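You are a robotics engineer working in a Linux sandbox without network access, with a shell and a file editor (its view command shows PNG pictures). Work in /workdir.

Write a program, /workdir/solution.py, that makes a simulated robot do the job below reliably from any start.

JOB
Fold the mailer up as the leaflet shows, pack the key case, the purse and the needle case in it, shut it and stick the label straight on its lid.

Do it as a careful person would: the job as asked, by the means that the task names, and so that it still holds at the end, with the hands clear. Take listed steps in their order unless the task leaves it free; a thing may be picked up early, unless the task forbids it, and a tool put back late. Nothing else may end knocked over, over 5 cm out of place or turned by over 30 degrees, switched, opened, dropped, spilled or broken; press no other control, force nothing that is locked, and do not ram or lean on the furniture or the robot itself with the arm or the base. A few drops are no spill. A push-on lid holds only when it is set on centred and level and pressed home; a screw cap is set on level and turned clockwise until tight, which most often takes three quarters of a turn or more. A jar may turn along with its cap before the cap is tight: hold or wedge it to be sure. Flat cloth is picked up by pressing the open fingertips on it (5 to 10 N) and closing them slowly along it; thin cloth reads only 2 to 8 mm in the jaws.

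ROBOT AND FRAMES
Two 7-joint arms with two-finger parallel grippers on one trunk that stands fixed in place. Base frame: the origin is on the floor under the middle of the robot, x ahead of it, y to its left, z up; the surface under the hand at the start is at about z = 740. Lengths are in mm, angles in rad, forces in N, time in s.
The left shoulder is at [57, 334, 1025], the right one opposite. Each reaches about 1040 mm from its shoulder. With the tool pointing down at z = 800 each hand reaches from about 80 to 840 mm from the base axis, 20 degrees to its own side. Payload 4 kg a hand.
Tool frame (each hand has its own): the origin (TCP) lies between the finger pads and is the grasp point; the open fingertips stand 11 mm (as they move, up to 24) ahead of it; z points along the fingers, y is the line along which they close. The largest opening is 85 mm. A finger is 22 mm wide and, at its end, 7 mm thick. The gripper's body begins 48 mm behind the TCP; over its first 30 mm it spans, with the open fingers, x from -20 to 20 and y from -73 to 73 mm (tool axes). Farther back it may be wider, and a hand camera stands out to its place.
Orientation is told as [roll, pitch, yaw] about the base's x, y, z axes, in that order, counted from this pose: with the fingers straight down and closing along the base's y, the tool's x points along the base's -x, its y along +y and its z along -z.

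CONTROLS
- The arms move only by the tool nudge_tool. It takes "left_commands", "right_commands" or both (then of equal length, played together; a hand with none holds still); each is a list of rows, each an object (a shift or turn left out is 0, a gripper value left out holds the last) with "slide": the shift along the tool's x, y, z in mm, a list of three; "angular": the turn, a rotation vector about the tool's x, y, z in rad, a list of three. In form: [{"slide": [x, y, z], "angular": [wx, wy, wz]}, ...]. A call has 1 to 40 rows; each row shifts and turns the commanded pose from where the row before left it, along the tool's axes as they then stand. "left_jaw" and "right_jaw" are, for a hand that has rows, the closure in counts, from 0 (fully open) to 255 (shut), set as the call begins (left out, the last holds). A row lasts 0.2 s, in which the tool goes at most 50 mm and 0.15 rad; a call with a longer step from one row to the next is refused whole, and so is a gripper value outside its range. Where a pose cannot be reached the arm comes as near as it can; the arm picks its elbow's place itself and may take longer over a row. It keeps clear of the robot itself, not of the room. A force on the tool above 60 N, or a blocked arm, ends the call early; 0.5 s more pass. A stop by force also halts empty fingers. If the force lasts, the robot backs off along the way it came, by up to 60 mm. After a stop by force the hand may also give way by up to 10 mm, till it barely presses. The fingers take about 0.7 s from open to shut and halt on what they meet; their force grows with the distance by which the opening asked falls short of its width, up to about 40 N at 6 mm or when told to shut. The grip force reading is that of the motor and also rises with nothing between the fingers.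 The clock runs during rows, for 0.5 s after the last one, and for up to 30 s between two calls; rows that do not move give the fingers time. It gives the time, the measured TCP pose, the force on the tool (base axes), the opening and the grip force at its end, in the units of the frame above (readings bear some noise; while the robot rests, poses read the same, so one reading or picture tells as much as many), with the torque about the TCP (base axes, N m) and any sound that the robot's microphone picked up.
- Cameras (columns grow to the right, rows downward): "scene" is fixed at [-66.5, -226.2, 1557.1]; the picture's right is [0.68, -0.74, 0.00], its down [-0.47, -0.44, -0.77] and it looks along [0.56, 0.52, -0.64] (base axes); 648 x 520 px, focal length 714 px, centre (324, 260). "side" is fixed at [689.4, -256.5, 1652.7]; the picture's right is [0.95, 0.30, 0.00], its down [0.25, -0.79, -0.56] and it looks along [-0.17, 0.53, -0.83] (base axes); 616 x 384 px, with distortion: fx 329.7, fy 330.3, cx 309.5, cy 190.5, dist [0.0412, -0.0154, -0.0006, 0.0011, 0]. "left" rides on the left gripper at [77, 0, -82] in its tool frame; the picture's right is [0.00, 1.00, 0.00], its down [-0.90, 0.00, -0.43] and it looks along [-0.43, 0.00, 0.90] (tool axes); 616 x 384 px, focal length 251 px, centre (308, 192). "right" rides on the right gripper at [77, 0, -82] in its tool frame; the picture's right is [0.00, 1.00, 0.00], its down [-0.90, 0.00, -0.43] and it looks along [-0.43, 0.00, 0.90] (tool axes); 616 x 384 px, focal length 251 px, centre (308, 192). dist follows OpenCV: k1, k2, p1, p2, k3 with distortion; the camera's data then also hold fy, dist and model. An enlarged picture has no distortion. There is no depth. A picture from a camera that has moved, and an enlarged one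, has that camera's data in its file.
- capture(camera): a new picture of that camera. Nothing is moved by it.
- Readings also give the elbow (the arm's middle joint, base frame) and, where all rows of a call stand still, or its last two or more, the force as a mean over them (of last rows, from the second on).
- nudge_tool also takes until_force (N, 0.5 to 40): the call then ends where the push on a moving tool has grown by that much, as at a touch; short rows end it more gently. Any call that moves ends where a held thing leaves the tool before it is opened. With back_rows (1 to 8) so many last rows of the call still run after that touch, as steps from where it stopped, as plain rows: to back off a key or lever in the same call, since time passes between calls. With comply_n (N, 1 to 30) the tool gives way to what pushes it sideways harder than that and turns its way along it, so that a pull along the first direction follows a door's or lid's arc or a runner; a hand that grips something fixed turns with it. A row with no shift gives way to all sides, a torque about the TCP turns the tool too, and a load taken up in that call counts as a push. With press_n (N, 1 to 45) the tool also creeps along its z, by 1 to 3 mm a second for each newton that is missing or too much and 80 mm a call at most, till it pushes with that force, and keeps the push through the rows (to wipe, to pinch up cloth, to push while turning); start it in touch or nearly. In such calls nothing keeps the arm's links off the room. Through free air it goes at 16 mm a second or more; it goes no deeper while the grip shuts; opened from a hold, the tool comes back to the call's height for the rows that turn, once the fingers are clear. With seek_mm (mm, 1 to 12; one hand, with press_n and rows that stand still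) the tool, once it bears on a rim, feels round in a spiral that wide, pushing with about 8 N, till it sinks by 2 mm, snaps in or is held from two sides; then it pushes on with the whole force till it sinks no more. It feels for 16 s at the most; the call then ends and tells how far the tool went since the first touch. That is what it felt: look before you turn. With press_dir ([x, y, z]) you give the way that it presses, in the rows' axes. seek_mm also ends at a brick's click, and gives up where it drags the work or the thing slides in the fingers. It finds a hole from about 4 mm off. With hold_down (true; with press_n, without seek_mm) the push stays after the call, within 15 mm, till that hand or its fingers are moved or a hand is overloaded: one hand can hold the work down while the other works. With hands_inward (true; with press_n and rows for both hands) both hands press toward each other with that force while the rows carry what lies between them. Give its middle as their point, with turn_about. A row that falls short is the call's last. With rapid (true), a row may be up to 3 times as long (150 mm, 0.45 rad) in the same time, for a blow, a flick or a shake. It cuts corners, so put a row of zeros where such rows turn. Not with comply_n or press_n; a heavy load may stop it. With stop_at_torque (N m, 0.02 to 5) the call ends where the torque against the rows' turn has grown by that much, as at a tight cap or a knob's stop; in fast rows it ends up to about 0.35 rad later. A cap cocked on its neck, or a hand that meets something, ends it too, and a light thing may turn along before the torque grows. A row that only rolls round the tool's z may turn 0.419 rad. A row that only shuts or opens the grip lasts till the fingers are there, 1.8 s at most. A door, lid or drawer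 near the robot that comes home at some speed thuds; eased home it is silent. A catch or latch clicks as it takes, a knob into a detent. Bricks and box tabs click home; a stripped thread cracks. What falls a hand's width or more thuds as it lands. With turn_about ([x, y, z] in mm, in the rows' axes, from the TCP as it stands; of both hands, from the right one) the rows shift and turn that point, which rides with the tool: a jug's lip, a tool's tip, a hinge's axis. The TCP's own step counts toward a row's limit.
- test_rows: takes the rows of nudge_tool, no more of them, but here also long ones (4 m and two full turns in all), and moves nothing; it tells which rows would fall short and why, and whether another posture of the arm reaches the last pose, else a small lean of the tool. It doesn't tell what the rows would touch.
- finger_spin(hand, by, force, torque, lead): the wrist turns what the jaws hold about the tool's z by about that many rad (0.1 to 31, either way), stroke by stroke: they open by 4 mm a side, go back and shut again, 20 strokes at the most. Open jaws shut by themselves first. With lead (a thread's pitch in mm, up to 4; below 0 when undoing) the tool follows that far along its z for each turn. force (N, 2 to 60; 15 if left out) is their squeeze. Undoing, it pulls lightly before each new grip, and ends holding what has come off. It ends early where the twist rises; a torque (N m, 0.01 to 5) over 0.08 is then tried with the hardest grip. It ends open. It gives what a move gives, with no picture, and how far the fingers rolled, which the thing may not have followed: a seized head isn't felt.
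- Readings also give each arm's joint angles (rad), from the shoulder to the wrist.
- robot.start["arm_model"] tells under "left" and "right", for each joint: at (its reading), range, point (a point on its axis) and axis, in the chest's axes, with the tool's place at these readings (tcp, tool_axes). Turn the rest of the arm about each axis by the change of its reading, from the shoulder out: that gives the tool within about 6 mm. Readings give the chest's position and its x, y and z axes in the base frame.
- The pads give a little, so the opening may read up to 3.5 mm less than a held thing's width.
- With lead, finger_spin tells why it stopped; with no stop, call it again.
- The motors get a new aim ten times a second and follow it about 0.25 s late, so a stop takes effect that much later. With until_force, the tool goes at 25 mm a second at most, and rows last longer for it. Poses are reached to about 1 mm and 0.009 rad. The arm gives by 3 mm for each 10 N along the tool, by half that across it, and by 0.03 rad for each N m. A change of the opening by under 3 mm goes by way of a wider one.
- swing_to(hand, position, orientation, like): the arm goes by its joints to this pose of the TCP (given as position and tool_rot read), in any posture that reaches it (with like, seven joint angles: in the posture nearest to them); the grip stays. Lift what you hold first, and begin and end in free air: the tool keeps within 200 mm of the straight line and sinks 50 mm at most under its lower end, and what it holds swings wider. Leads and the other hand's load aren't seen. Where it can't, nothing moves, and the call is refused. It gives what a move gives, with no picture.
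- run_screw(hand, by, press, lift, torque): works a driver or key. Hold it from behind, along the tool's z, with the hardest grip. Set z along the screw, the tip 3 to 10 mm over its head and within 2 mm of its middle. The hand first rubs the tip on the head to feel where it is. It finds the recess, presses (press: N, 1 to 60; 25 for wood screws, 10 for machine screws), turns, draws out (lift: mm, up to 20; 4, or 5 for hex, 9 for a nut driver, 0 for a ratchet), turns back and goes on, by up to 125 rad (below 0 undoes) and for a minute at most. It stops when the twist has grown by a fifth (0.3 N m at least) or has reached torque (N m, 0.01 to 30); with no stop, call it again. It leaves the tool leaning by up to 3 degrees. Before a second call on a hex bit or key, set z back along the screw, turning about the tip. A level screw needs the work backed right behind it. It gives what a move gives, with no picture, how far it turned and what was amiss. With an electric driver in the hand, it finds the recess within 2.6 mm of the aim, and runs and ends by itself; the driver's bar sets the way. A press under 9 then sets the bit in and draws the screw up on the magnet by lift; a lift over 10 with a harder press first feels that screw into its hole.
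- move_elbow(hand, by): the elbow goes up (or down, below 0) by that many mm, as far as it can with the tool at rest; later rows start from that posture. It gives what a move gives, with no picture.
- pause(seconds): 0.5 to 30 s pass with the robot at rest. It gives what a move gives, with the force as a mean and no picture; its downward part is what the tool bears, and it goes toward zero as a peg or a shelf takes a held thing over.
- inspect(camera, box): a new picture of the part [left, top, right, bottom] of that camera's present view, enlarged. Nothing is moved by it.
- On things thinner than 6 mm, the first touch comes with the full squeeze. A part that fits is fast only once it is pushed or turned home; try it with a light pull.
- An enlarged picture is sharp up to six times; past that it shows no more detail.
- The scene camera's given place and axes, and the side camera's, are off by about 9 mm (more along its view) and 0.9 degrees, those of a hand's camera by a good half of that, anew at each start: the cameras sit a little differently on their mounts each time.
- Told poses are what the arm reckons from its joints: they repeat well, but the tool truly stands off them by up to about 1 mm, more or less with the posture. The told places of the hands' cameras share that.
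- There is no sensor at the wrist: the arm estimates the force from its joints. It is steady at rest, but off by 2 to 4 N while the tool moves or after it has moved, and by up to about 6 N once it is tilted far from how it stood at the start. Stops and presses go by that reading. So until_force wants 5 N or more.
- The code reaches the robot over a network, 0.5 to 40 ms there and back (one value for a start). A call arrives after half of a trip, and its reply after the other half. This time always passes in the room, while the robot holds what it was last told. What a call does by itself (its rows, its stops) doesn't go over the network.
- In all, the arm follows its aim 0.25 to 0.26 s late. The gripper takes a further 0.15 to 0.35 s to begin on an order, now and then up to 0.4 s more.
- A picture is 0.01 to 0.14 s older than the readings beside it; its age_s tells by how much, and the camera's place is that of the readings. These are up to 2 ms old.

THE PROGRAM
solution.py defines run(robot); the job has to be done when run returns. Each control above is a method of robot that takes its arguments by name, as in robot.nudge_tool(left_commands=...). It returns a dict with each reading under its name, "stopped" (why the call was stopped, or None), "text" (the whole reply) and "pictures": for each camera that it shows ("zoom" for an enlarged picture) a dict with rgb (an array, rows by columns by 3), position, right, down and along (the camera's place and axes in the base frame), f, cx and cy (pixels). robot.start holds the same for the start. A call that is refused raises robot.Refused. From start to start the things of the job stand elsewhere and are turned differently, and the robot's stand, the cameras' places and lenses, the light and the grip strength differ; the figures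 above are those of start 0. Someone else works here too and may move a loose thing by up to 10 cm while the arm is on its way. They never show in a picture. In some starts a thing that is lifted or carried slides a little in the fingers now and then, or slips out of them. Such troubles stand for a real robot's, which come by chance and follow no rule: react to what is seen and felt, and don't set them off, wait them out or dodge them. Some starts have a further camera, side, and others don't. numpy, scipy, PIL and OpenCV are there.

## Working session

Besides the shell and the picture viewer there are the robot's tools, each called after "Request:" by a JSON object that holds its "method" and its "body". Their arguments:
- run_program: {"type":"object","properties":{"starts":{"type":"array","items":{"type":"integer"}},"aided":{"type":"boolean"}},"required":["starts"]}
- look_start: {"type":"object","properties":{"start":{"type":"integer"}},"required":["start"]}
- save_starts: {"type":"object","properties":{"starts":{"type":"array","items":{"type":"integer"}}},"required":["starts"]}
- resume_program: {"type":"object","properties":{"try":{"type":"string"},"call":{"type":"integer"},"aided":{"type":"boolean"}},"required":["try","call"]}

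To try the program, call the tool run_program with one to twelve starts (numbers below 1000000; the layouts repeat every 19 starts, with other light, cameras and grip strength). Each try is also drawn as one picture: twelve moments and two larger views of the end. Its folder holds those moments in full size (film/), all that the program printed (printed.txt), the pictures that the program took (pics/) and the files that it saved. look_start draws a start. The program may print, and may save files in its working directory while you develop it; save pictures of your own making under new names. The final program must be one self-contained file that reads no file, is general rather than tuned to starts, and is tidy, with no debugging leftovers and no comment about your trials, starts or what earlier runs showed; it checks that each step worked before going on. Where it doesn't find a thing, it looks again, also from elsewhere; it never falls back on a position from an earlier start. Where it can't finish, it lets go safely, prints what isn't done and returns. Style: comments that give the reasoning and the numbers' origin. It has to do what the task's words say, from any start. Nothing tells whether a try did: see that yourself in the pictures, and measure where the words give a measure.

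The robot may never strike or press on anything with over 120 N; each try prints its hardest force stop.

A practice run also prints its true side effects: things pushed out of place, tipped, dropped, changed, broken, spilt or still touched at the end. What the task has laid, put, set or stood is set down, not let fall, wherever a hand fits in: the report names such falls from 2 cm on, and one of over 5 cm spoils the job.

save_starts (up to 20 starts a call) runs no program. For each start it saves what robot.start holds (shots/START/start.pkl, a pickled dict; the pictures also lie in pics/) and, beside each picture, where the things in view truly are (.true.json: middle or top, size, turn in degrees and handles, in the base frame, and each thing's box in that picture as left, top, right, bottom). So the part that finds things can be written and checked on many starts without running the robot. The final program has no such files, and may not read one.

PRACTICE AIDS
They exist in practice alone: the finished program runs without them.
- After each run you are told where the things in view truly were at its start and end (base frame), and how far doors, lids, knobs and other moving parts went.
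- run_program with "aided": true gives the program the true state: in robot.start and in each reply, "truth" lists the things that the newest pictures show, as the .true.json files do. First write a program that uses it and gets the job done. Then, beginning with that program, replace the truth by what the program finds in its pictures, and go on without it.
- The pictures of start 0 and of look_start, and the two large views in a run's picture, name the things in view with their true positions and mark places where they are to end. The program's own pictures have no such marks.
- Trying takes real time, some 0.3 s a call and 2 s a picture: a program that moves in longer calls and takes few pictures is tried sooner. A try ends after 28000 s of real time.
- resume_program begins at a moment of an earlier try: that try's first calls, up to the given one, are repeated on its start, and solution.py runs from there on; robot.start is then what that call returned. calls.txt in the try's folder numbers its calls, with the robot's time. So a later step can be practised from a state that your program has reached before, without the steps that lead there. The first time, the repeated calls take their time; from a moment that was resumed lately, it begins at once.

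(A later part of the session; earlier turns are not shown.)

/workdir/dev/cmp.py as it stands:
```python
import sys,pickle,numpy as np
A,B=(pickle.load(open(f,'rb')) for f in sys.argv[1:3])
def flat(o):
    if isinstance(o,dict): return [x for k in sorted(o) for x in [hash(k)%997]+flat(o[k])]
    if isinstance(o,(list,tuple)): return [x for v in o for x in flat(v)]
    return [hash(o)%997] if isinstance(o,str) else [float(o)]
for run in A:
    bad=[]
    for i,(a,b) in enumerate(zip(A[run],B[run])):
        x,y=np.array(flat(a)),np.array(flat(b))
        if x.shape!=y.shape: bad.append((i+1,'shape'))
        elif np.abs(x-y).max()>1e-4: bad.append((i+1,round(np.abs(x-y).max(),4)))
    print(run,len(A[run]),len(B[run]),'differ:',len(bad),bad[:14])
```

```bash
        self.both({hand: [wing_pose(hand, back, m.tilt(), fold) for fold in range(12, 97, 12)] for hand in HANDS},
                  loaded=True)
        self.both({hand: [shifted(wing_pose(hand, back, part * 50, 96), *part * slide)
                          for part in np.linspace(0.1, 1, 10)] for hand in HANDS}, loaded=True, speed=60, spin_rate=20)
        m.centre += m.way(slide)
        arms.wait(6)
        at = {hand: m.into(arms.aim[hand]) for hand in HANDS}
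        self.both({hand: [at[hand]] for hand in HANDS}, jaws=dict(left=24, right=24), wait=3)
        # The lid's spring lifts the wings' corners 22 mm along the fingers, so these draw back before they go aside.
        clear = {hand: backed(at[hand], 30) for hand in HANDS}
        self.both({hand: [clear[hand]] for hand in HANDS}, speed=100)
        self.both({hand: [shifted(clear[hand], s * 110, 0, 0), shifted(clear[hand], s * 170, 0, 110)]
                   for hand, s in SIDE.items()}, speed=150)
        self.park('left', LID_VIEW[5])
        self.park('right', 90)
        m.angles.update({'back': 87.0, 'lid': 34.0, 'flap': 9.5, 'left wing': 87.0, 'right wing': 87.0})

    def catch_wings(self):
        """Wings that have sprung out are pushed in from both sides, and the lid is drawn down by them."""
        m = self.mailer
        back, first = m.angles['back'], m.tilt()

        def push(side, tilt, fold, out=0):
            s, name = SIDE[side], side + ' wing'
            contact = on_panel(lid_angles(back, tilt, **{name: fold}), name, s * (WING_CREASE + 28), LID_CREASE + 85)
            return shifted(touching(*contact, (s * 35, -10, 90 - s * 90)), s * out, 0, out / 2)
        for hand in HANDS:
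            self.park(hand, push(hand, 0, 0)[5])
        self.both({hand: [push(hand, first, 35, 70), push(hand, first, 35)] for hand in HANDS},
                  jaws=dict(left=0, right=0))
        # Folded past square, the wings pass inside the walls and give the fingers a hold on the lid.
        legs = [(first, fold) for fold in (55, 70, 85, 100, 108)] + [(tilt, 108) for tilt in np.linspace(first, 54, 5)]
        self.both({hand: [push(hand, *leg) for leg in legs] for hand in HANDS}, speed=30, loaded=True)
        self.arms.wait(6)
        self.both({hand: [push(hand, 54, 108, 90)] for hand in HANDS}, speed=80)
        for hand in HANDS:
            self.park(hand)
        m.angles.update({'lid': 36.0, 'left wing': 87.0, 'right wing': 87.0})

    def crease_flap(self):
        """A push on the straight flap would only shut the lid, so a finger on the right wall stops the wing.

        That finger comes from the front, under the flap's sweep, and pins the box with its tip's lower edge.
        """
        m = self.mailer
        stop = vec(92.5, -33, 82, 0, -68, 90)   # the wing meets it with the lid tilted by 38 degrees
        before, aside = raised(backed(stop, 60), 15), (170, -120, 150, 5, -40, 90)
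        self.park('right', 90)
        self.go('right', [aside, before], 0)
        self.look('both', place=4, lid=3, flap=4)
        self.go('right', [raised(stop, 5)], speed=60)
        self.pin('right', 0, 29)
        # A wing may also catch on its wall before it meets the stop, so the push counts on only 4 degrees more.
        back, first, stopped = m.angles['back'], min(m.angles['flap'], 30), min(38, m.tilt() + 4)

        def push(fold, tilt=stopped, more=0):
            """Near the stop, so that the box isn't turned. As the flap passes level, the tip's other edge takes over."""
            reach = np.interp(tilt + fold, (60, 85, 95, 125), (46, 51, 33, 42)) + more
            return touching(*on_panel(lid_angles(back, tilt, flap=fold), 'flap', 30, FLAP_CREASE + reach), (-15, 0, 90))
        over = push(first, stopped - 11)
        self.go('left', [(-160, -10, 270, -15, 0, 90), raised(over, 45), raised(over, 5)], 0)
        self.go('left', [push(first, stopped - 4), *map(push, np.linspace(first, 108, 11))], speed=50, loaded=True)
        self.arms.wait(8)
        # It leaves toward the flap's edge: a finger that got past it would push the lid up and free the wings.
        way_back = [push(fold, more=more) for fold, more in ((95, 2), (80, 8), (65, 18), (45, 12))]
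        self.go('left', way_back, speed=70)
        self.go('left', [raised(way_back[-1], 70), (-160, -10, 250, -15, 0, 90), LID_VIEW], OPEN)
        self.let_go([before, aside])
        self.park('right', 0)
        m.angles['flap'] = 62.0   # 0.65 * (108 - 12)

    def tuck(self):
        """One finger keeps the flap curled while the other presses the lid down, so it goes in behind the front wall."""
        m = self.mailer
        self.park('right', 0)
        self.go('right', [(135, 0, 125, 25, 0, 0)], 70)
        self.look('both', place=4, lid=3, flap=4)
        # Both fingertips bear on the wall's outer edge, 3 mm clear of the wing; leaning more, they would slide off.
        self.hold('right', (102.5, 0, 65, 14, 0, 0), 70, newtons=20, over=40)
        self.look('left', back=1, lid=3)
        if self.where('right')[2] < 56:   # they have slid off all the same
            return self.let_go()
        back = m.angles['back']
        # (tilt, fold): the flap is curled to 115 degrees before its edge comes down to the front wall's rim.
        legs = [(22, 60), (32, 60), (42, 62), (47, 70), (49, 80), (49, 90), (49, 100), (49, 108), (49, 115),
                (55, 115), (60, 114), (65, 112), (70, 108)]
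        self.go('left', [(TUCK_U, -20, 240, 0, 0, 180), raised(tuck_pose(back, *legs[0]), 40)], SPAN)
        self.go('left', [tuck_pose(back, *leg) for leg in legs], speed=35, loaded=True)
        self.go('left', [lid_pose(back, *leg) for leg in ((75, 70, 6), (82, 78, 3), (88, 80, 0))],
                speed=25, loaded=True)
        self.arms.press('left', 10, wait=20)
        self.go('left', [raised(self.where('left'), 70), LID_VIEW], OPEN)
        self.let_go()
        self.park('right')
        m.angles.update(lid=90.0, front=86.0, back=90.0, flap=88.0)

    def look_at_lid(self):
        self.go('left', [LID_VIEW], OPEN)
        fit_lid(self.mailer, self.views('both'))

    def shut(self):
        """Each round looks at the lid and does the first thing that is still missing."""
        m = self.mailer
        for _ in attempts('the lid would not stay shut', 7):
            self.look_at_lid()
            if m.angles['lid'] > 83:   # a lid whose flap is not home springs up to 79 or less
                return
            if m.angles['left wing'] < 70 or m.tilt() < 21:
                self.catch_wings()
            elif m.angles['flap'] < 46:   # any straighter, a push on its face shuts the lid instead of curling it
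                self.crease_flap()
            else:
                self.tuck()

    # -------------------------------------------------------------------------------- the label

    def find_label_again(self):
        """The left hand looks down on the feeder from beside it, where it can stay while the right one comes near."""
        for attempt in attempts('the label was not found', 4):
            x, y, _ = was = self.label.centre.copy()
            self.arms.go({'left': [(min(x, 730) - 10, y + 120, TABLE + 210 + 40 * attempt, -12, 12, 90)]},
                         jaws={'left': OPEN})
            views = self.views('left')
            found = find_label(views, grid_round(was, 220, 2.0))
            self.label = found or self.label
            if fit_label(self.label, views) > 0.6 and apart(self.label.centre, was) < 30:
                return

    def at_label(self, askew, roll, v=0, z=0):
        return self.label.out(shifted(label_pose(roll, askew), 0, v, z))

    def near_label(self, askew):
        return raised(backed(self.at_label(askew, PITCH), 70), 60)

    def approach_label(self):
        """Brings the right hand before the label, where both cameras see it; gives the hand's angle to its side."""
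        arms = self.arms
        for _ in attempts('the label did not stay where it was seen'):
            arms.go({'right': [(440, -110, TABLE + 240, 0, 0, spin) for spin in (arms.aim['right'][5], 90)]})
            self.find_label_again()
            askew = self.room.label_heading(self.label, self.mailer)
            # With the elbow out the wrist stays bent sideways, so it can't flip as the hand tilts up and down.
            arms.elbow_out['right'] = 50 + (self.label.yaw + askew + 90) / 2
            for up in (30, 0):
                arms.set_elbow('right')
                arms.go({'right': [raised(self.near_label(askew), up)]}, jaws={'right': 28})
            was, views = self.label.centre.copy(), self.views('both')
            if fit_label(self.label, views[:1], loose=3) > 0.5 and apart(self.label.centre, was) < 8:
                fit_label(self.label, views, loose=3)
                return askew

    def peel(self):
        """Takes the label off its feeder with the right hand; gives the angle between the hand and its side."""
        arms = self.arms

        def move(*legs, **options):
            arms.go({'right': [self.at_label(askew, *leg) for leg in legs]}, **options)
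        for _ in attempts('the label would not come off'):
            askew = self.approach_label()
            before = backed(self.at_label(askew, PITCH), 35)
            arms.go({'left': [shifted(arms.aim['left'], 0, 70, 90)], 'right': [before]})
            move([PITCH], speed=40, wait=2)
            idle = arms.force('right')
            move([PITCH], jaws={'right': 0}, wait=5, loaded=True)
            # Bent up by 60 degrees and pulled along itself, the corner peels at 5 to 10 N.
            move(*([roll] for roll in np.linspace(PITCH, 60, 5)), speed=20, spin_rate=25, loaded=True)
            move((60, -5, 9), speed=8, loaded=True)
            move((59, -10, 22), speed=30, loaded=True, wait=1)
            if (idle - arms.force('right'))[2] > 10:   # the feeder, which weighs 20 N, still hangs on it
                move([60], [PITCH], speed=20, spin_rate=25, loaded=True)
                move([PITCH], jaws={'right': 28}, wait=3)
                arms.go({'right': [before, self.near_label(askew)]}, speed=80)
                continue
            move((55, -30, 70), speed=60)
            on_feeder = Place(*self.label.centre[:2], self.label.yaw, self.label.centre[2])
            if fit_label(on_feeder, self.views('left'), loose=1) < 0.5:
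                return askew

    def held_label(self, expected):
        """Where the label hangs in the right hand; it may have turned about the pinch."""
        pinch = vec(-32, -36, 0)
        for attempt in attempts('the label is not in the hand'):
            self.go('left', [(15 - 30 * attempt, 50, 185 + 25 * attempt, 0, 0, 90)])
            views, fits = self.views('left'), []
            for angle in (0, -10, 10, -20, 20):
                x, y, z = expected.point(pinch - turn_z(angle) @ pinch)
                place = Place(x, y, expected.yaw + angle, z)
                fits.append((fit_label(place, views, slack=3, droop=24), place))
            share, place = max(fits, key=lambda fit: fit[0])
            if share > 0.5:
                return place

    def stick(self, askew):
        """Lays the label on the lid from its far edge on; the left hand tacks it there before the right lets go."""
        m, arms = self.mailer, self.arms
        self.go('left', [(-120, 60, 230, 0, 0, 90)], OPEN)
        self.look('left')
        # The leaflet has the label a little right of the middle, clear of the print. The lid is 70 mm high.
        spot = aim = Place(*m.point((20, 0, 0))[:2], m.yaw, TABLE + 72)

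        def lay(roll, slope, up=0):
            """The 61 mm behind the bend slope down so far, with the far edge kept in its place."""
            return aim.out(shifted(label_pose(roll, askew), 0, 61 * (1 - cosd(slope)), 61 * sind(slope) + up))

        def tap(u, v, up):
            return spot.out((u, v, up, 0, 0, 90))
        arms.elbow_out['right'] = 50
        arms.go({'right': [lay(15, 28, 70), lay(0, 28, 15)]}, speed=150, spin_rate=20)   # fast turns swing the elbow in
        # Glue forgives nothing, so the aim is put right by how the label really hangs, just above the lid.
        x, y, z = spot.point((0, 5, 32))   # its middle, if it droops by 24 degrees from where it was pinched
        expected = Place(x, y, spot.yaw, z)
        held = self.held_label(expected)
        aim = Place(*expected.point(held.local(spot.centre))[:2], 2 * spot.yaw - held.yaw, spot.centre[2])
        arms.go({'right': [lay(0, 28, 15)]}, speed=50)
        # The pinched corner stays bent up, which keeps the lower finger off the lid.
        arms.go({'right': [lay(*leg) for leg in ((0, 28), (0, 22), (8, 16), (16, 10), (24, 5), (30, 0))]},
                speed=15, spin_rate=15, loaded=True, wait=1)
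        arms.go({'left': [tap(0, 28, 90), tap(0, 28, 4)]}, jaws={'left': 0})
        arms.press('left', 8, hold_down=True)
        loose = lay(36, 0, 2)
        arms.go({'right': [loose]}, jaws={'right': 6}, wait=3, loaded=True)
        arms.go({'right': [backed(loose, 25)]}, speed=25)
        arms.go({'right': [shifted(backed(loose, 120), 0, -150, 60)]})
        arms.go({'left': [tap(0, 28, 20)]})
        # Each ninth of it is pressed down, from the middle out and the bent front last.
        for u, v in ((0, 0), (-31, 31), (31, 31), (31, 0), (-31, 0), (0, -31), (-31, -31), (31, -31)):
            arms.go({'left': [tap(u, v, 12), tap(u, v, 1)]}, speed=100)
            arms.press('left', 10, wait=5)
            arms.go({'left': [tap(u, v, 12)]}, speed=100)
        self.check_label(spot)

    def check_label(self, spot):
        """The box has to show as shut, and the label square to it and wholly on the 174 by 120 mm lid."""
        m = self.mailer
        for attempt in attempts('the label does not lie straight on the lid'):
            self.go('left', [(-10 - 30 * attempt, -50, 200 + 30 * attempt, 0, -15, 90)], OPEN)
            views, label = self.views('left'), Place(*spot.centre[:2], spot.yaw, TABLE + 71)
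            fit_shifted(m, views, {'place': 2})
            seen = fit_label(label, views, slack=1) > 0.6 and quality(m, views) > 0
            if seen and abs(wrap(label.yaw - m.yaw)) < 5 and (np.abs(m.local(label.centre)[:2]) < (41, 14)).all():
                return

    def label_lid(self):
        self.stick(self.peel())
        self.go('left', [(-150, -50, 260, 0, 0, 90)])

    # -------------------------------------------------------------------------------- the whole

    def steps(self):
        return [('find the things', self.survey), ('make room', self.make_room),
                ('fold the front wall', self.front_wall), ('fold the back wall', self.back_wall),
                ('fold the ears', self.ears), ('fold and lock the side walls', self.side_walls),
                ('pack the three things', self.pack_all), ('turn the wings in', self.wings),
                ('shut the lid', self.shut), ('stick the label on', self.label_lid)]

    def withdraw(self):
        """Sets down what is carried, opens both hands and lifts them clear."""
        arms = self.arms
        if self.carried:
            self.set_down(raised(arms.aim['left'], TABLE - arms.aim['left'][2]))
        for hand in HANDS:
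            here = arms.aim[hand] = arms.pose(hand)
            arms.move({hand: [here]}, jaws={hand: min(arms.width(hand) + 20, OPEN)}, wait=3)
            arms.move({hand: [backed(here, 40), at_least(backed(here, 40), TABLE + 200)]}, speed=80)


def run(robot):
    job = Job(robot)
    steps = job.steps()
    for number, (_, step) in enumerate(steps):
        try:
            step()
        except Exception as reason:   # whatever it was, the hands have to be left safe
            print(f'Stopped: {reason}. Not done: ' + '; '.join(name for name, _ in steps[number:]) + '.')
            with contextlib.suppress(Failed, robot.Refused):
                job.withdraw()
            return
    print('The mailer is folded, packed, shut and labelled.')
E
dev/build.sh final && awk 'length>120{print FILENAME": "FNR": "length}' src/*.py; python dev/same.py src tmp/c078.pkl runs/076_start92 runs/076_start94 runs/076_start90; python dev/cmp.py tmp/c077.pkl tmp/c078.pkl
```

```text
2179 solution.py
src/f_job.py: 382: 121
src/f_job.py: 697: 121
src/f_job.py: 713: 121
The mailer is folded, packed, shut and labelled.
runs/076_start92 594 of 594 off 0 79 s
tape lost at 413
runs/076_start94 412 of 591 off 9 32 s
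The mailer is folded, packed, shut and labelled.
runs/076_start90 593 of 593 off 0 54 s
runs/076_start92 594 594 differ: 8 [(387, np.float64(0.5431)), (388, np.float64(0.5479)), (389, np.float64(0.2736)), (408, np.float64(0.0869)), (409, np.float64(0.0882)), (410, np.float64(0.0387)), (411, np.float64(0.0369)), (432, np.float64(0.0443))]
runs/076_start94 412 412 differ: 11 [(344, np.float64(0.0865)), (345, np.float64(0.0702)), (346, np.float64(0.0305)), (347, np.float64(0.0308)), (360, np.float64(0.061)), (361, np.float64(0.0461)), (386, np.float64(0.0372)), (387, np.float64(0.1107)), (388, 'shape'), (390, 'shape'), (405, np.float64(1.2388))]
runs/076_start90 593 593 differ: 5 [(384, np.float64(0.1218)), (385, np.float64(0.5544)), (386, np.float64(0.2773)), (405, np.float64(0.0593)), (428, np.float64(0.0619))]
```

```bash
cd /workdir && python - <<'E'
import ast,collections,builtins,symtable
src=open('solution.py').read(); T=ast.parse(src)
use=collections.Counter(n.id for n in ast.walk(T) if isinstance(n,ast.Name) and isinstance(n.ctx,ast.Load))+collections.Counter(n.attr for n in ast.walk(T) if isinstance(n,ast.Attribute) and isinstance(n.ctx,ast.Load))
defs=[n.name for n in ast.walk(T) if isinstance(n,(ast.FunctionDef,ast.ClassDef))]+[n.id for n in ast.walk(T) if isinstance(n,ast.Name) and isinstance(n.ctx,ast.Store)]+[n.attr for n in ast.walk(T) if isinstance(n,ast.Attribute) and isinstance(n.ctx,ast.Store)]
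print('unused',sorted({d for d in defs if not use[d]}))
G={}; exec(src,G)
def walk(t):
    for s in t.get_symbols():
        if s.is_global() and s.get_name() not in G and not hasattr(builtins,s.get_name()): print('undefined',t.get_name(),s.get_name())
    for c in t.get_children(): walk(c)
walk(symtable.symtable(src,'s','exec'))
for f in ast.walk(T):
    if isinstance(f,ast.FunctionDef):
        L={n.id for n in ast.walk(f) if isinstance(n,ast.Name) and isinstance(n.ctx,ast.Load)}
        S={n.id for n in ast.walk(f) if isinstance(n,ast.Name) and isinstance(n.ctx,ast.Store)}|{a.arg for a in f.args.args}
        if S-L-{'_','self'}: print(f.name,S-L-{'_','self'})
attrs={a for c in ('Job','Arms','Room','View','Mailer','Place','Camera') for a in dir(G[c])}|{n.attr for n in ast.walk(T) if isinstance(n,ast.Attribute) and isinstance(n.ctx,ast.Store)}
print('unknown',{n.attr for n in ast.walk(T) if isinstance(n,ast.Attribute) and ast.unparse(n.value) in('self','arms','m','room','self.arms','self.room','self.mailer','view','mailer') and n.attr not in attrs})
E
rm -rf tmp/src_078 && cp -r src tmp/src_078
```

```text
unused ['_', 'run']
undefined top x
undefined top y
undefined top z
undefined top sx
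undefined top sy
undefined top u
undefined top v
undefined top side
undefined top s
undefined top name
undefined top parent
undefined top crease
undefined top outline
undefined top panel
undefined top k
undefined top points
undefined top _
undefined top hand
undefined top cage
unknown set()
```

Request:
{"method": "run_program", "body": {"starts": [100,101,102,103,104,105,106,107,108,109,110,111]}}

```text
start 100: the program ran to its end; ended at 1000 s after 569 calls; force stops 1, the hardest at 60 N; side effects: none; picture: runs/078_start100/film.png
truly, at the start (base frame, mm): mailer middle [472.0, 286.0, 741.0], turned -111.0 degrees; key case middle [408.0, 636.0, 748.0], turned -71.0 degrees; mailer inside top [476.0, 285.0, 743.0], turned -111.0 degrees; purse middle [308.0, 635.0, 749.0], turned -114.0 degrees; needle case middle [553.0, 682.0, 748.0], turned 176.0 degrees; label middle [587.0, 20.0, 815.0], turned -124.0 degrees; mailer left inner wall middle [546.0, 481.0, 742.0], turned to 0.0 degrees (shut 90.0, open 0.0); mailer left wall top middle [533.0, 446.0, 742.0], turned to 0.0 degrees (shut 90.0, open 0.0); mailer left outer wall middle [519.0, 411.0, 742.0], turned to 0.0 degrees (shut 90.0, open 0.0); mailer left front ear middle [427.0, 434.0, 742.0], turned to 0.0 degrees (shut 90.0, open 0.0); leaflet middle [765.0, 653.0, 873.0], turned -80.0 degrees; mailer right inner wall middle [398.0, 92.0, 742.0], turned to 0.0 degrees (shut 90.0, open 0.0); mailer left back ear middle [604.0, 367.0, 741.0], turned to 0.0 degrees (shut 90.0, open 0.0); mailer right wall top middle [412.0, 126.0, 742.0], turned to 0.0 degrees (shut 90.0, open 0.0); leather gusset middle [543.0, -153.0, 805.0], turned -90.0 degrees; mailer right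 outer wall middle [425.0, 162.0, 742.0], turned to 0.0 degrees (shut 90.0, open 0.0)
truly, at the end (base frame, mm): mailer middle [607.0, 235.0, 741.0], turned -93.0 degrees; key case middle [605.0, 234.0, 751.0], turned 178.0 degrees; mailer inside top [611.0, 235.0, 743.0], turned -93.0 degrees; purse middle [607.0, 233.0, 769.0], turned 179.0 degrees; needle case middle [610.0, 232.0, 786.0], turned 177.0 degrees; label middle [606.0, 214.0, 810.0], turned -93.0 degrees; mailer right wall top middle [602.0, 140.0, 810.0], turned to 92.5 degrees (shut 90.0, open 0.0); mailer left wall top middle [612.0, 331.0, 810.0], turned to 91.4 degrees (shut 90.0, open 0.0); mailer right front ear middle [565.0, 142.0, 777.0], turned to 89.5 degrees (shut 90.0, open 0.0); label feeder middle [616.0, -1.0, 777.0], turned -124.0 degrees; mailer right outer wall middle [602.0, 137.0, 776.0], turned to 89.6 degrees (shut 90.0, open 0.0); mailer right lid wing middle [604.0, 148.0, 782.0], turned to 88.2 degrees (shut 90.0, open 0.0); mailer right inner wall middle [602.0, 144.0, 776.0], turned to 87.7 degrees (shut 90.0, open 0.0); mailer left front ear middle [575.0, 332.0, 777.0], turned to 89.5 degrees (shut 90.0, open 0.0); mailer left lid wing middle [613.0, 323.0, 782.0], turned to 88.5 degrees (shut 90.0, open 0.0); mailer left outer wall middle [612.0, 334.0, 776.0], turned to 89.6 degrees (shut 90.0, open 0.0)
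truly, parts that move: mailer left inner wall turns from 90 (shut) to 0 (open) degrees: 0 at the start, 0 to 137.9 on the way, 88.5 at the end; mailer left wall top turns from 90 (shut) to 0 (open) degrees: 0 at the start, -0.4 to 93.9 on the way, 91.4 at the end; mailer left outer wall turns from 90 (shut) to 0 (open) degrees: 0 at the start, -0.1 to 90.4 on the way, 89.6 at the end; mailer left front ear turns from 90 (shut) to 0 (open) degrees: 0 at the start, -16.9 to 147.7 on the way, 89.5 at the end; mailer right inner wall turns from 90 (shut) to 0 (open) degrees: 0 at the start, 0 to 138.3 on the way, 87.7 at the end; mailer left back ear turns from 90 (shut) to 0 (open) degrees: 0 at the start, -22.2 to 147.8 on the way, 89.6 at the end; mailer right wall top turns from 90 (shut) to 0 (open) degrees: 0 at the start, -0.4 to 93.8 on the way, 92.5 at the end; mailer right outer wall turns from 90 (shut) to 0 (open) degrees: 0 at the start, -0.1 to 90.8 on the way, 89.6 at the end
The mailer is folded, packed, shut and labelled.

start 101: the program ran to its end; ended at 1094 s after 611 calls; force stops 0; side effects: none; picture: runs/078_start101/film.png
truly, at the start (base frame, mm): mailer middle [474.0, 230.0, 741.0], turned -85.0 degrees; key case middle [637.0, 472.0, 748.0], turned -154.0 degrees; mailer inside top [477.0, 230.0, 743.0], turned -85.0 degrees; purse middle [513.0, 636.0, 749.0], turned 64.0 degrees; needle case middle [501.0, 528.0, 748.0], turned -105.0 degrees; label middle [733.0, -69.0, 815.0], turned -87.0 degrees; mailer left inner wall middle [455.0, 437.0, 741.0], turned to 0.0 degrees (shut 90.0, open 0.0); mailer right front ear middle [390.0, 99.0, 741.0], turned to -0.0 degrees (shut 90.0, open 0.0); mailer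 left wall top middle [459.0, 400.0, 741.0], turned to 0.0 degrees (shut 90.0, open 0.0); mailer left front ear middle [368.0, 344.0, 741.0], turned to -0.0 degrees (shut 90.0, open 0.0); mailer right wall top middle [488.0, 60.0, 741.0], turned to 0.0 degrees (shut 90.0, open 0.0); mailer right outer wall middle [485.0, 97.0, 741.0], turned to 0.0 degrees (shut 90.0, open 0.0); mailer left outer wall middle [462.0, 362.0, 741.0], turned to 0.0 degrees (shut 90.0, open 0.0); mailer right inner wall middle [492.0, 22.0, 741.0], turned to 0.0 degrees (shut 90.0, open 0.0); mailer front wall middle [378.0, 221.0, 741.0], turned to 0.0 degrees (shut 90.0, open 0.0); button tin middle [30.0, 650.0, 1017.0], turned 0.0 degrees
truly, at the end (base frame, mm): mailer middle [604.0, 235.0, 741.0], turned -93.0 degrees; key case middle [605.0, 233.0, 751.0], turned 177.0 degrees; mailer inside top [608.0, 235.0, 743.0], turned -93.0 degrees; purse middle [607.0, 233.0, 769.0], turned -3.0 degrees; needle case middle [609.0, 233.0, 786.0], turned 177.0 degrees; label middle [605.0, 215.0, 810.0], turned -93.0 degrees; mailer right wall top middle [599.0, 140.0, 810.0], turned to 92.9 degrees (shut 90.0, open 0.0); mailer right front ear middle [562.0, 142.0, 777.0], turned to 89.5 degrees (shut 90.0, open 0.0); mailer left wall top middle [610.0, 330.0, 810.0], turned to 91.0 degrees (shut 90.0, open 0.0); mailer right lid wing middle [600.0, 147.0, 782.0], turned to 88.2 degrees (shut 90.0, open 0.0); mailer right outer wall middle [599.0, 137.0, 776.0], turned to 89.6 degrees (shut 90.0, open 0.0); mailer right inner wall middle [599.0, 143.0, 776.0], turned to 87.3 degrees (shut 90.0, open 0.0); mailer left front ear middle [573.0, 332.0, 777.0], turned to 89.5 degrees (shut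 90.0, open 0.0); mailer left lid wing middle [610.0, 323.0, 782.0], turned to 88.2 degrees (shut 90.0, open 0.0); mailer front wall middle [540.0, 239.0, 776.0], turned to 85.4 degrees (shut 90.0, open 0.0); mailer left outer wall middle [610.0, 333.0, 776.0], turned to 89.6 degrees (shut 90.0, open 0.0)
truly, parts that move: mailer left inner wall turns from 90 (shut) to 0 (open) degrees: 0 at the start, 0 to 135.6 on the way, 89.3 at the end; mailer right front ear turns from 90 (shut) to 0 (open) degrees: -0 at the start, -17.8 to 149 on the way, 89.5 at the end; mailer left wall top turns from 90 (shut) to 0 (open) degrees: 0 at the start, -0.9 to 94.1 on the way, 91 at the end; mailer left front ear turns from 90 (shut) to 0 (open) degrees: -0 at the start, -17.8 to 148.6 on the way, 89.5 at the end; mailer right wall top turns from 90 (shut) to 0 (open) degrees: 0 at the start, -0.5 to 94.3 on the way, 92.9 at the end; mailer right outer wall turns from 90 (shut) to 0 (open) degrees: 0 at the start, -0.1 to 90.5 on the way, 89.6 at the end; mailer left outer wall turns from 90 (shut) to 0 (open) degrees: 0 at the start, 0 to 90.5 on the way, 89.6 at the end; mailer right inner wall turns from 90 (shut) to 0 (open) degrees: 0 at the start, 0 to 137.1 on the way, 87.3 at the end
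The mailer is folded, packed, shut and labelled.

start 102: the program ran to its end; ended at 1034 s after 581 calls; force stops 0; side effects: none; picture: runs/078_start102/film.png
truly, at the start (base frame, mm): mailer middle [446.0, 264.0, 741.0], turned 30.0 degrees; key case middle [495.0, 624.0, 748.0], turned -154.0 degrees; mailer inside top [444.0, 267.0, 743.0], turned 30.0 degrees; purse middle [650.0, 711.0, 749.0], turned 152.0 degrees; needle case middle [645.0, 597.0, 748.0], turned -52.0 degrees; label middle [583.0, -4.0, 815.0], turned -73.0 degrees; mailer left front ear middle [388.0, 120.0, 741.0], turned to -0.0 degrees (shut 90.0, open 0.0); mailer left wall top middle [298.0, 178.0, 741.0], turned to -0.0 degrees (shut 90.0, open 0.0); mailer left outer wall middle [331.0, 197.0, 741.0], turned to -0.0 degrees (shut 90.0, open 0.0); mailer left inner wall middle [266.0, 160.0, 741.0], turned to -0.0 degrees (shut 90.0, open 0.0); mailer tuck flap middle [306.0, 507.0, 741.0], turned to -0.0 degrees (shut 90.0, open 0.0); mailer lid middle [351.0, 429.0, 741.0], turned to -0.0 degrees (shut 90.0, open 0.0); mailer front wall middle [494.0, 181.0, 741.0], turned to 0.0 degrees (shut 90.0, open 0.0); mailer right lid wing middle [449.0, 485.0, 741.0], turned to 0.0 degrees (shut 90.0, open 0.0); label feeder middle [618.0, 6.0, 777.0], turned -73.0 degrees; mailer left lid wing middle [253.0, 373.0, 741.0], turned to 0.0 degrees (shut 90.0, open 0.0)
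truly, at the end (base frame, mm): mailer middle [604.0, 237.0, 741.0], turned -94.0 degrees; key case middle [602.0, 236.0, 751.0], turned 177.0 degrees; mailer inside top [608.0, 236.0, 743.0], turned -94.0 degrees; purse middle [604.0, 234.0, 769.0], turned 176.0 degrees; label middle [604.0, 218.0, 810.0], turned -93.0 degrees; mailer right wall top middle [598.0, 142.0, 810.0], turned to 90.5 degrees (shut 90.0, open 0.0); mailer right front ear middle [561.0, 144.0, 777.0], turned to 89.5 degrees (shut 90.0, open 0.0); mailer left wall top middle [610.0, 332.0, 811.0], turned to 90.3 degrees (shut 90.0, open 0.0); mailer right lid wing middle [599.0, 149.0, 782.0], turned to 88.6 degrees (shut 90.0, open 0.0); mailer right outer wall middle [598.0, 138.0, 776.0], turned to 89.6 degrees (shut 90.0, open 0.0); mailer right inner wall middle [598.0, 145.0, 776.0], turned to 89.4 degrees (shut 90.0, open 0.0); mailer front wall middle [539.0, 241.0, 776.0], turned to 84.9 degrees (shut 90.0, open 0.0); mailer tuck flap middle [545.0, 240.0, 775.0], turned to 88.4 degrees (shut 90.0, open 0.0); mailer lid middle [604.0, 237.0, 808.0], turned to 91.2 degrees (shut 90.0, open 0.0); mailer left front ear middle [573.0, 334.0, 777.0], turned to 89.5 degrees (shut 90.0, open 0.0); mailer left lid wing middle [610.0, 324.0, 782.0], turned to 88.3 degrees (shut 90.0, open 0.0)
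truly, parts that move: mailer left front ear turns from 90 (shut) to 0 (open) degrees: -0 at the start, -13.9 to 149.5 on the way, 89.5 at the end; mailer left wall top turns from 90 (shut) to 0 (open) degrees: -0 at the start, -0.5 to 91.8 on the way, 90.3 at the end; mailer left outer wall turns from 90 (shut) to 0 (open) degrees: -0 at the start, -0 to 90.5 on the way, 89.6 at the end; mailer left inner wall turns from 90 (shut) to 0 (open) degrees: -0 at the start, -0 to 129.3 on the way, 89.8 at the end; mailer tuck flap turns from 90 (shut) to 0 (open) degrees: -0 at the start, -13.9 to 108.4 on the way, 88.4 at the end; mailer lid turns from 90 (shut) to 0 (open) degrees: -0 at the start, -0.1 to 91.2 on the way, 91.2 at the end; mailer front wall turns from 90 (shut) to 0 (open) degrees: 0 at the start, 0 to 141.7 on the way, 84.9 at the end; mailer right lid wing turns from 90 (shut) to 0 (open) degrees: 0 at the start, 0 to 97.2 on the way, 88.6 at the end
The mailer is folded, packed, shut and labelled.

start 103: the program ran to its end; ended at 764 s after 397 calls; force stops 0; side effects: none; picture: runs/078_start103/film.png
truly, at the start (base frame, mm): mailer middle [372.0, 331.0, 741.0], turned -105.0 degrees; key case middle [326.0, 596.0, 748.0], turned -96.0 degrees; mailer inside top [375.0, 330.0, 743.0], turned -105.0 degrees; purse middle [603.0, 492.0, 749.0], turned -64.0 degrees; needle case middle [460.0, 751.0, 748.0], turned -81.0 degrees; label middle [668.0, 40.0, 815.0], turned -59.0 degrees; mailer left inner wall middle [424.0, 532.0, 741.0], turned to 0.0 degrees (shut 90.0, open 0.0); mailer left wall top middle [415.0, 496.0, 741.0], turned to 0.0 degrees (shut 90.0, open 0.0); mailer left back ear middle [494.0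, 425.0, 741.0], turned to 0.0 degrees (shut 90.0, open 0.0); mailer right back ear middle [432.0, 188.0, 741.0], turned to 0.0 degrees (shut 90.0, open 0.0); mailer right lid wing middle [528.0, 173.0, 741.0], turned to 0.0 degrees (shut 90.0, open 0.0); mailer left outer wall middle [405.0, 459.0, 741.0], turned to 0.0 degrees (shut 90.0, open 0.0); mailer right inner wall middle [319.0, 129.0, 741.0], turned to 0.0 degrees (shut 90.0, open 0.0); mailer left lid wing middle [585.0, 391.0, 741.0], turned to 0.0 degrees (shut 90.0, open 0.0); mailer right wall top middle [328.0, 165.0, 741.0], turned to 0.0 degrees (shut 90.0, open 0.0); leather gusset middle [543.0, -153.0, 805.0], turned -90.0 degrees
truly, at the end (base frame, mm): mailer middle [515.0, 230.0, 741.0], turned -88.0 degrees; key case middle [380.0, 666.0, 748.0], turned 90.0 degrees; mailer inside top [519.0, 230.0, 743.0], turned -88.0 degrees; purse middle [605.0, 621.0, 749.0], turned 89.0 degrees; needle case middle [460.0, 751.0, 748.0], turned -81.0 degrees; label middle [668.0, 40.0, 815.0], turned -59.0 degrees; mailer tuck flap middle [574.0, 232.0, 955.0], turned to 41.5 degrees (shut 90.0, open 0.0); mailer left lid wing middle [558.0, 324.0, 873.0], turned to 78.8 degrees (shut 90.0, open 0.0); mailer right lid wing middle [590.0, 120.0, 871.0], turned to 0.9 degrees (shut 90.0, open 0.0); mailer lid middle [586.0, 232.0, 870.0], turned to -1.8 degrees (shut 90.0, open 0.0); mailer left inner wall middle [512.0, 308.0, 815.0], turned to 28.9 degrees (shut 90.0, open 0.0); mailer left wall top middle [511.0, 345.0, 810.0], turned to 71.8 degrees (shut 90.0, open 0.0); mailer right wall top middle [518.0, 135.0, 811.0], turned to 85.4 degrees (shut 90.0, open 0.0); mailer left front ear middle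 [475.0, 324.0, 777.0], turned to 88.6 degrees (shut 90.0, open 0.0); mailer left outer wall middle [511.0, 338.0, 775.0], turned to 73.7 degrees (shut 90.0, open 0.0); mailer right inner wall middle [518.0, 139.0, 777.0], turned to 94.0 degrees (shut 90.0, open 0.0)
truly, parts that move: mailer left inner wall turns from 90 (shut) to 0 (open) degrees: 0 at the start, 0 to 51.2 on the way, 28.9 at the end; mailer left wall top turns from 90 (shut) to 0 (open) degrees: 0 at the start, -0.5 to 99.1 on the way, 71.8 at the end; mailer left back ear turns from 90 (shut) to 0 (open) degrees: 0 at the start, -18.8 to 160.9 on the way, 88.9 at the end; mailer right back ear turns from 90 (shut) to 0 (open) degrees: 0 at the start, -18.8 to 129.5 on the way, 89.5 at the end; mailer right lid wing turns from 90 (shut) to 0 (open) degrees: 0 at the start, 0 to 4.7 on the way, 0.9 at the end; mailer left outer wall turns from 90 (shut) to 0 (open) degrees: 0 at the start, 0 to 90.5 on the way, 73.7 at the end; mailer right inner wall turns from 90 (shut) to 0 (open) degrees: 0 at the start, 0 to 122.9 on the way, 94 at the end; mailer left lid wing turns from 90 (shut) to 0 (open) degrees: 0 at the start, 0 to 98.2 on the way, 78.8 at the end
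Stopped: a move was stopped (stopped in row 4 (left hand): the held thing left the tool; the commanded pose is now the measured one). Not done: fold and lock the side walls; pack the three things; turn the wings in; shut the lid; stick the label on.

start 104: the program ran to its end; ended at 1008 s after 561 calls; force stops 0; side effects: none; picture: runs/078_start104/film.png
truly, at the start (base frame, mm): mailer middle [527.0, 213.0, 741.0], turned -120.0 degrees; key case middle [479.0, 590.0, 748.0], turned 115.0 degrees; mailer inside top [530.0, 211.0, 743.0], turned -120.0 degrees; purse middle [714.0, 549.0, 749.0], turned -86.0 degrees; needle case middle [615.0, 547.0, 748.0], turned -40.0 degrees; label middle [695.0, -71.0, 815.0], turned -91.0 degrees; mailer right inner wall middle [422.0, 33.0, 741.0], turned to 0.0 degrees (shut 90.0, open 0.0); mailer right wall top middle [441.0, 65.0, 741.0], turned to 0.0 degrees (shut 90.0, open 0.0); mailer right outer wall middle [460.0, 98.0, 741.0], turned to 0.0 degrees (shut 90.0, open 0.0); mailer right front ear middle [383.0, 155.0, 741.0], turned to -0.0 degrees (shut 90.0, open 0.0); mailer right back ear middle [547.0, 59.0, 741.0], turned to 0.0 degrees (shut 90.0, open 0.0); mailer front wall middle [444.0, 261.0, 741.0], turned to 0.0 degrees (shut 90.0, open 0.0); mailer right lid wing middle [635.0, 19.0, 741.0], turned to 0.0 degrees (shut 90.0, open 0.0); mailer back wall middle [610.0, 164.0, 741.0], turned to -0.0 degrees (shut 90.0, open 0.0); top frame middle [465.0, -255.0, 761.0], turned -90.0 degrees; lid middle [30.0, 650.0, 1093.0], turned 0.0 degrees
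truly, at the end (base frame, mm): mailer middle [605.0, 235.0, 741.0], turned -94.0 degrees; key case middle [599.0, 233.0, 751.0], turned -4.0 degrees; mailer inside top [609.0, 235.0, 743.0], turned -94.0 degrees; purse middle [602.0, 232.0, 769.0], turned 177.0 degrees; needle case middle [610.0, 232.0, 786.0], turned -3.0 degrees; label middle [605.0, 215.0, 810.0], turned -94.0 degrees; mailer right wall top middle [598.0, 140.0, 810.0], turned to 93.2 degrees (shut 90.0, open 0.0); mailer right front ear middle [562.0, 142.0, 777.0], turned to 89.5 degrees (shut 90.0, open 0.0); mailer left wall top middle [611.0, 330.0, 810.0], turned to 91.8 degrees (shut 90.0, open 0.0); mailer right lid wing middle [599.0, 147.0, 782.0], turned to 88.1 degrees (shut 90.0, open 0.0); mailer right outer wall middle [598.0, 137.0, 776.0], turned to 89.6 degrees (shut 90.0, open 0.0); mailer right inner wall middle [598.0, 143.0, 776.0], turned to 87.1 degrees (shut 90.0, open 0.0); mailer left front ear middle [575.0, 332.0, 777.0], turned to 89.5 degrees (shut 90.0, open 0.0); mailer left lid wing middle [612.0, 322.0, 782.0], turned to 88.1 degrees (shut 90.0, open 0.0); mailer left outer wall middle [612.0, 333.0, 776.0], turned to 89.6 degrees (shut 90.0, open 0.0); mailer front wall middle [541.0, 239.0, 776.0], turned to 85.7 degrees (shut 90.0, open 0.0)
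truly, parts that move: mailer right inner wall turns from 90 (shut) to 0 (open) degrees: 0 at the start, 0 to 139.1 on the way, 87.1 at the end; mailer right wall top turns from 90 (shut) to 0 (open) degrees: 0 at the start, -0.5 to 94.3 on the way, 93.2 at the end; mailer right outer wall turns from 90 (shut) to 0 (open) degrees: 0 at the start, -0.1 to 90.5 on the way, 89.6 at the end; mailer right front ear turns from 90 (shut) to 0 (open) degrees: -0 at the start, -19.3 to 150.1 on the way, 89.5 at the end; mailer right back ear turns from 90 (shut) to 0 (open) degrees: 0 at the start, -22.2 to 151.1 on the way, 89.6 at the end; mailer front wall turns from 90 (shut) to 0 (open) degrees: 0 at the start, 0 to 143.5 on the way, 85.7 at the end; mailer right lid wing turns from 90 (shut) to 0 (open) degrees: 0 at the start, 0 to 96.7 on the way, 88.1 at the end; mailer back wall turns from 90 (shut) to 0 (open) degrees: -0 at the start, -0.1 to 145.8 on the way, 91 at the end
The mailer is folded, packed, shut and labelled.

start 105: the program ran to its end; ended at 1022 s after 584 calls; force stops 0; side effects: none; picture: runs/078_start105/film.png
truly, at the start (base frame, mm): mailer middle [451.0, 184.0, 741.0], turned -98.0 degrees; key case middle [347.0, 659.0, 748.0], turned 16.0 degrees; mailer inside top [455.0, 184.0, 743.0], turned -98.0 degrees; purse middle [343.0, 552.0, 749.0], turned 100.0 degrees; needle case middle [603.0, 603.0, 748.0], turned 92.0 degrees; label middle [672.0, -25.0, 815.0], turned -119.0 degrees; mailer right front ear middle [341.0, 76.0, 741.0], turned to -0.0 degrees (shut 90.0, open 0.0); mailer right outer wall middle [434.0, 52.0, 741.0], turned to 0.0 degrees (shut 90.0, open 0.0); mailer right wall top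 middle [429.0, 15.0, 741.0], turned to 0.0 degrees (shut 90.0, open 0.0); mailer right inner wall middle [424.0, -22.0, 741.0], turned to 0.0 degrees (shut 90.0, open 0.0); mailer front wall middle [357.0, 197.0, 741.0], turned to 0.0 degrees (shut 90.0, open 0.0); mailer right back ear middle [529.0, 50.0, 741.0], turned to 0.0 degrees (shut 90.0, open 0.0); mailer left inner wall middle [479.0, 391.0, 741.0], turned to 0.0 degrees (shut 90.0, open 0.0); mailer back wall middle [547.0, 171.0, 741.0], turned to -0.0 degrees (shut 90.0, open 0.0); leather gusset middle [543.0, -203.0, 805.0], turned -90.0 degrees; mailer left wall top middle [474.0, 354.0, 741.0], turned to 0.0 degrees (shut 90.0, open 0.0)
truly, at the end (base frame, mm): mailer middle [600.0, 236.0, 741.0], turned -94.0 degrees; key case middle [601.0, 234.0, 751.0], turned -3.0 degrees; mailer inside top [604.0, 235.0, 743.0], turned -94.0 degrees; purse middle [602.0, 234.0, 769.0], turned 176.0 degrees; needle case middle [604.0, 239.0, 786.0], turned -3.0 degrees; label middle [601.0, 214.0, 810.0], turned -95.0 degrees; mailer right wall top middle [593.0, 141.0, 810.0], turned to 91.0 degrees (shut 90.0, open 0.0); mailer left wall top middle [607.0, 331.0, 810.0], turned to 91.7 degrees (shut 90.0, open 0.0); mailer right front ear middle [556.0, 144.0, 777.0], turned to 89.5 degrees (shut 90.0, open 0.0); mailer right outer wall middle [592.0, 137.0, 776.0], turned to 89.6 degrees (shut 90.0, open 0.0); mailer right lid wing middle [595.0, 148.0, 782.0], turned to 88.1 degrees (shut 90.0, open 0.0); mailer right inner wall middle [593.0, 144.0, 776.0], turned to 89.4 degrees (shut 90.0, open 0.0); mailer left front ear middle [571.0, 333.0, 777.0], turned to 89.5 degrees (shut 90.0, open 0.0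); mailer left lid wing middle [608.0, 323.0, 782.0], turned to 88.6 degrees (shut 90.0, open 0.0); mailer left outer wall middle [608.0, 334.0, 776.0], turned to 89.6 degrees (shut 90.0, open 0.0); mailer left inner wall middle [607.0, 327.0, 776.0], turned to 88.2 degrees (shut 90.0, open 0.0)
truly, parts that move: mailer right front ear turns from 90 (shut) to 0 (open) degrees: -0 at the start, -18.4 to 147.4 on the way, 89.5 at the end; mailer right outer wall turns from 90 (shut) to 0 (open) degrees: 0 at the start, -0.1 to 90.5 on the way, 89.6 at the end; mailer right wall top turns from 90 (shut) to 0 (open) degrees: 0 at the start, -0.5 to 93.1 on the way, 91 at the end; mailer right inner wall turns from 90 (shut) to 0 (open) degrees: 0 at the start, 0 to 138.8 on the way, 89.4 at the end; mailer front wall turns from 90 (shut) to 0 (open) degrees: 0 at the start, 0 to 143.1 on the way, 85.9 at the end; mailer right back ear turns from 90 (shut) to 0 (open) degrees: 0 at the start, -27 to 150.5 on the way, 89.6 at the end; mailer left inner wall turns from 90 (shut) to 0 (open) degrees: 0 at the start, 0 to 139.1 on the way, 88.2 at the end; mailer back wall turns from 90 (shut) to 0 (open) degrees: -0 at the start, -0.1 to 147.5 on the way, 90.4 at the end
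The mailer is folded, packed, shut and labelled.

start 106: the program ran to its end; ended at 561 s after 306 calls; force stops 0; side effects: none; picture: runs/078_start106/film.png
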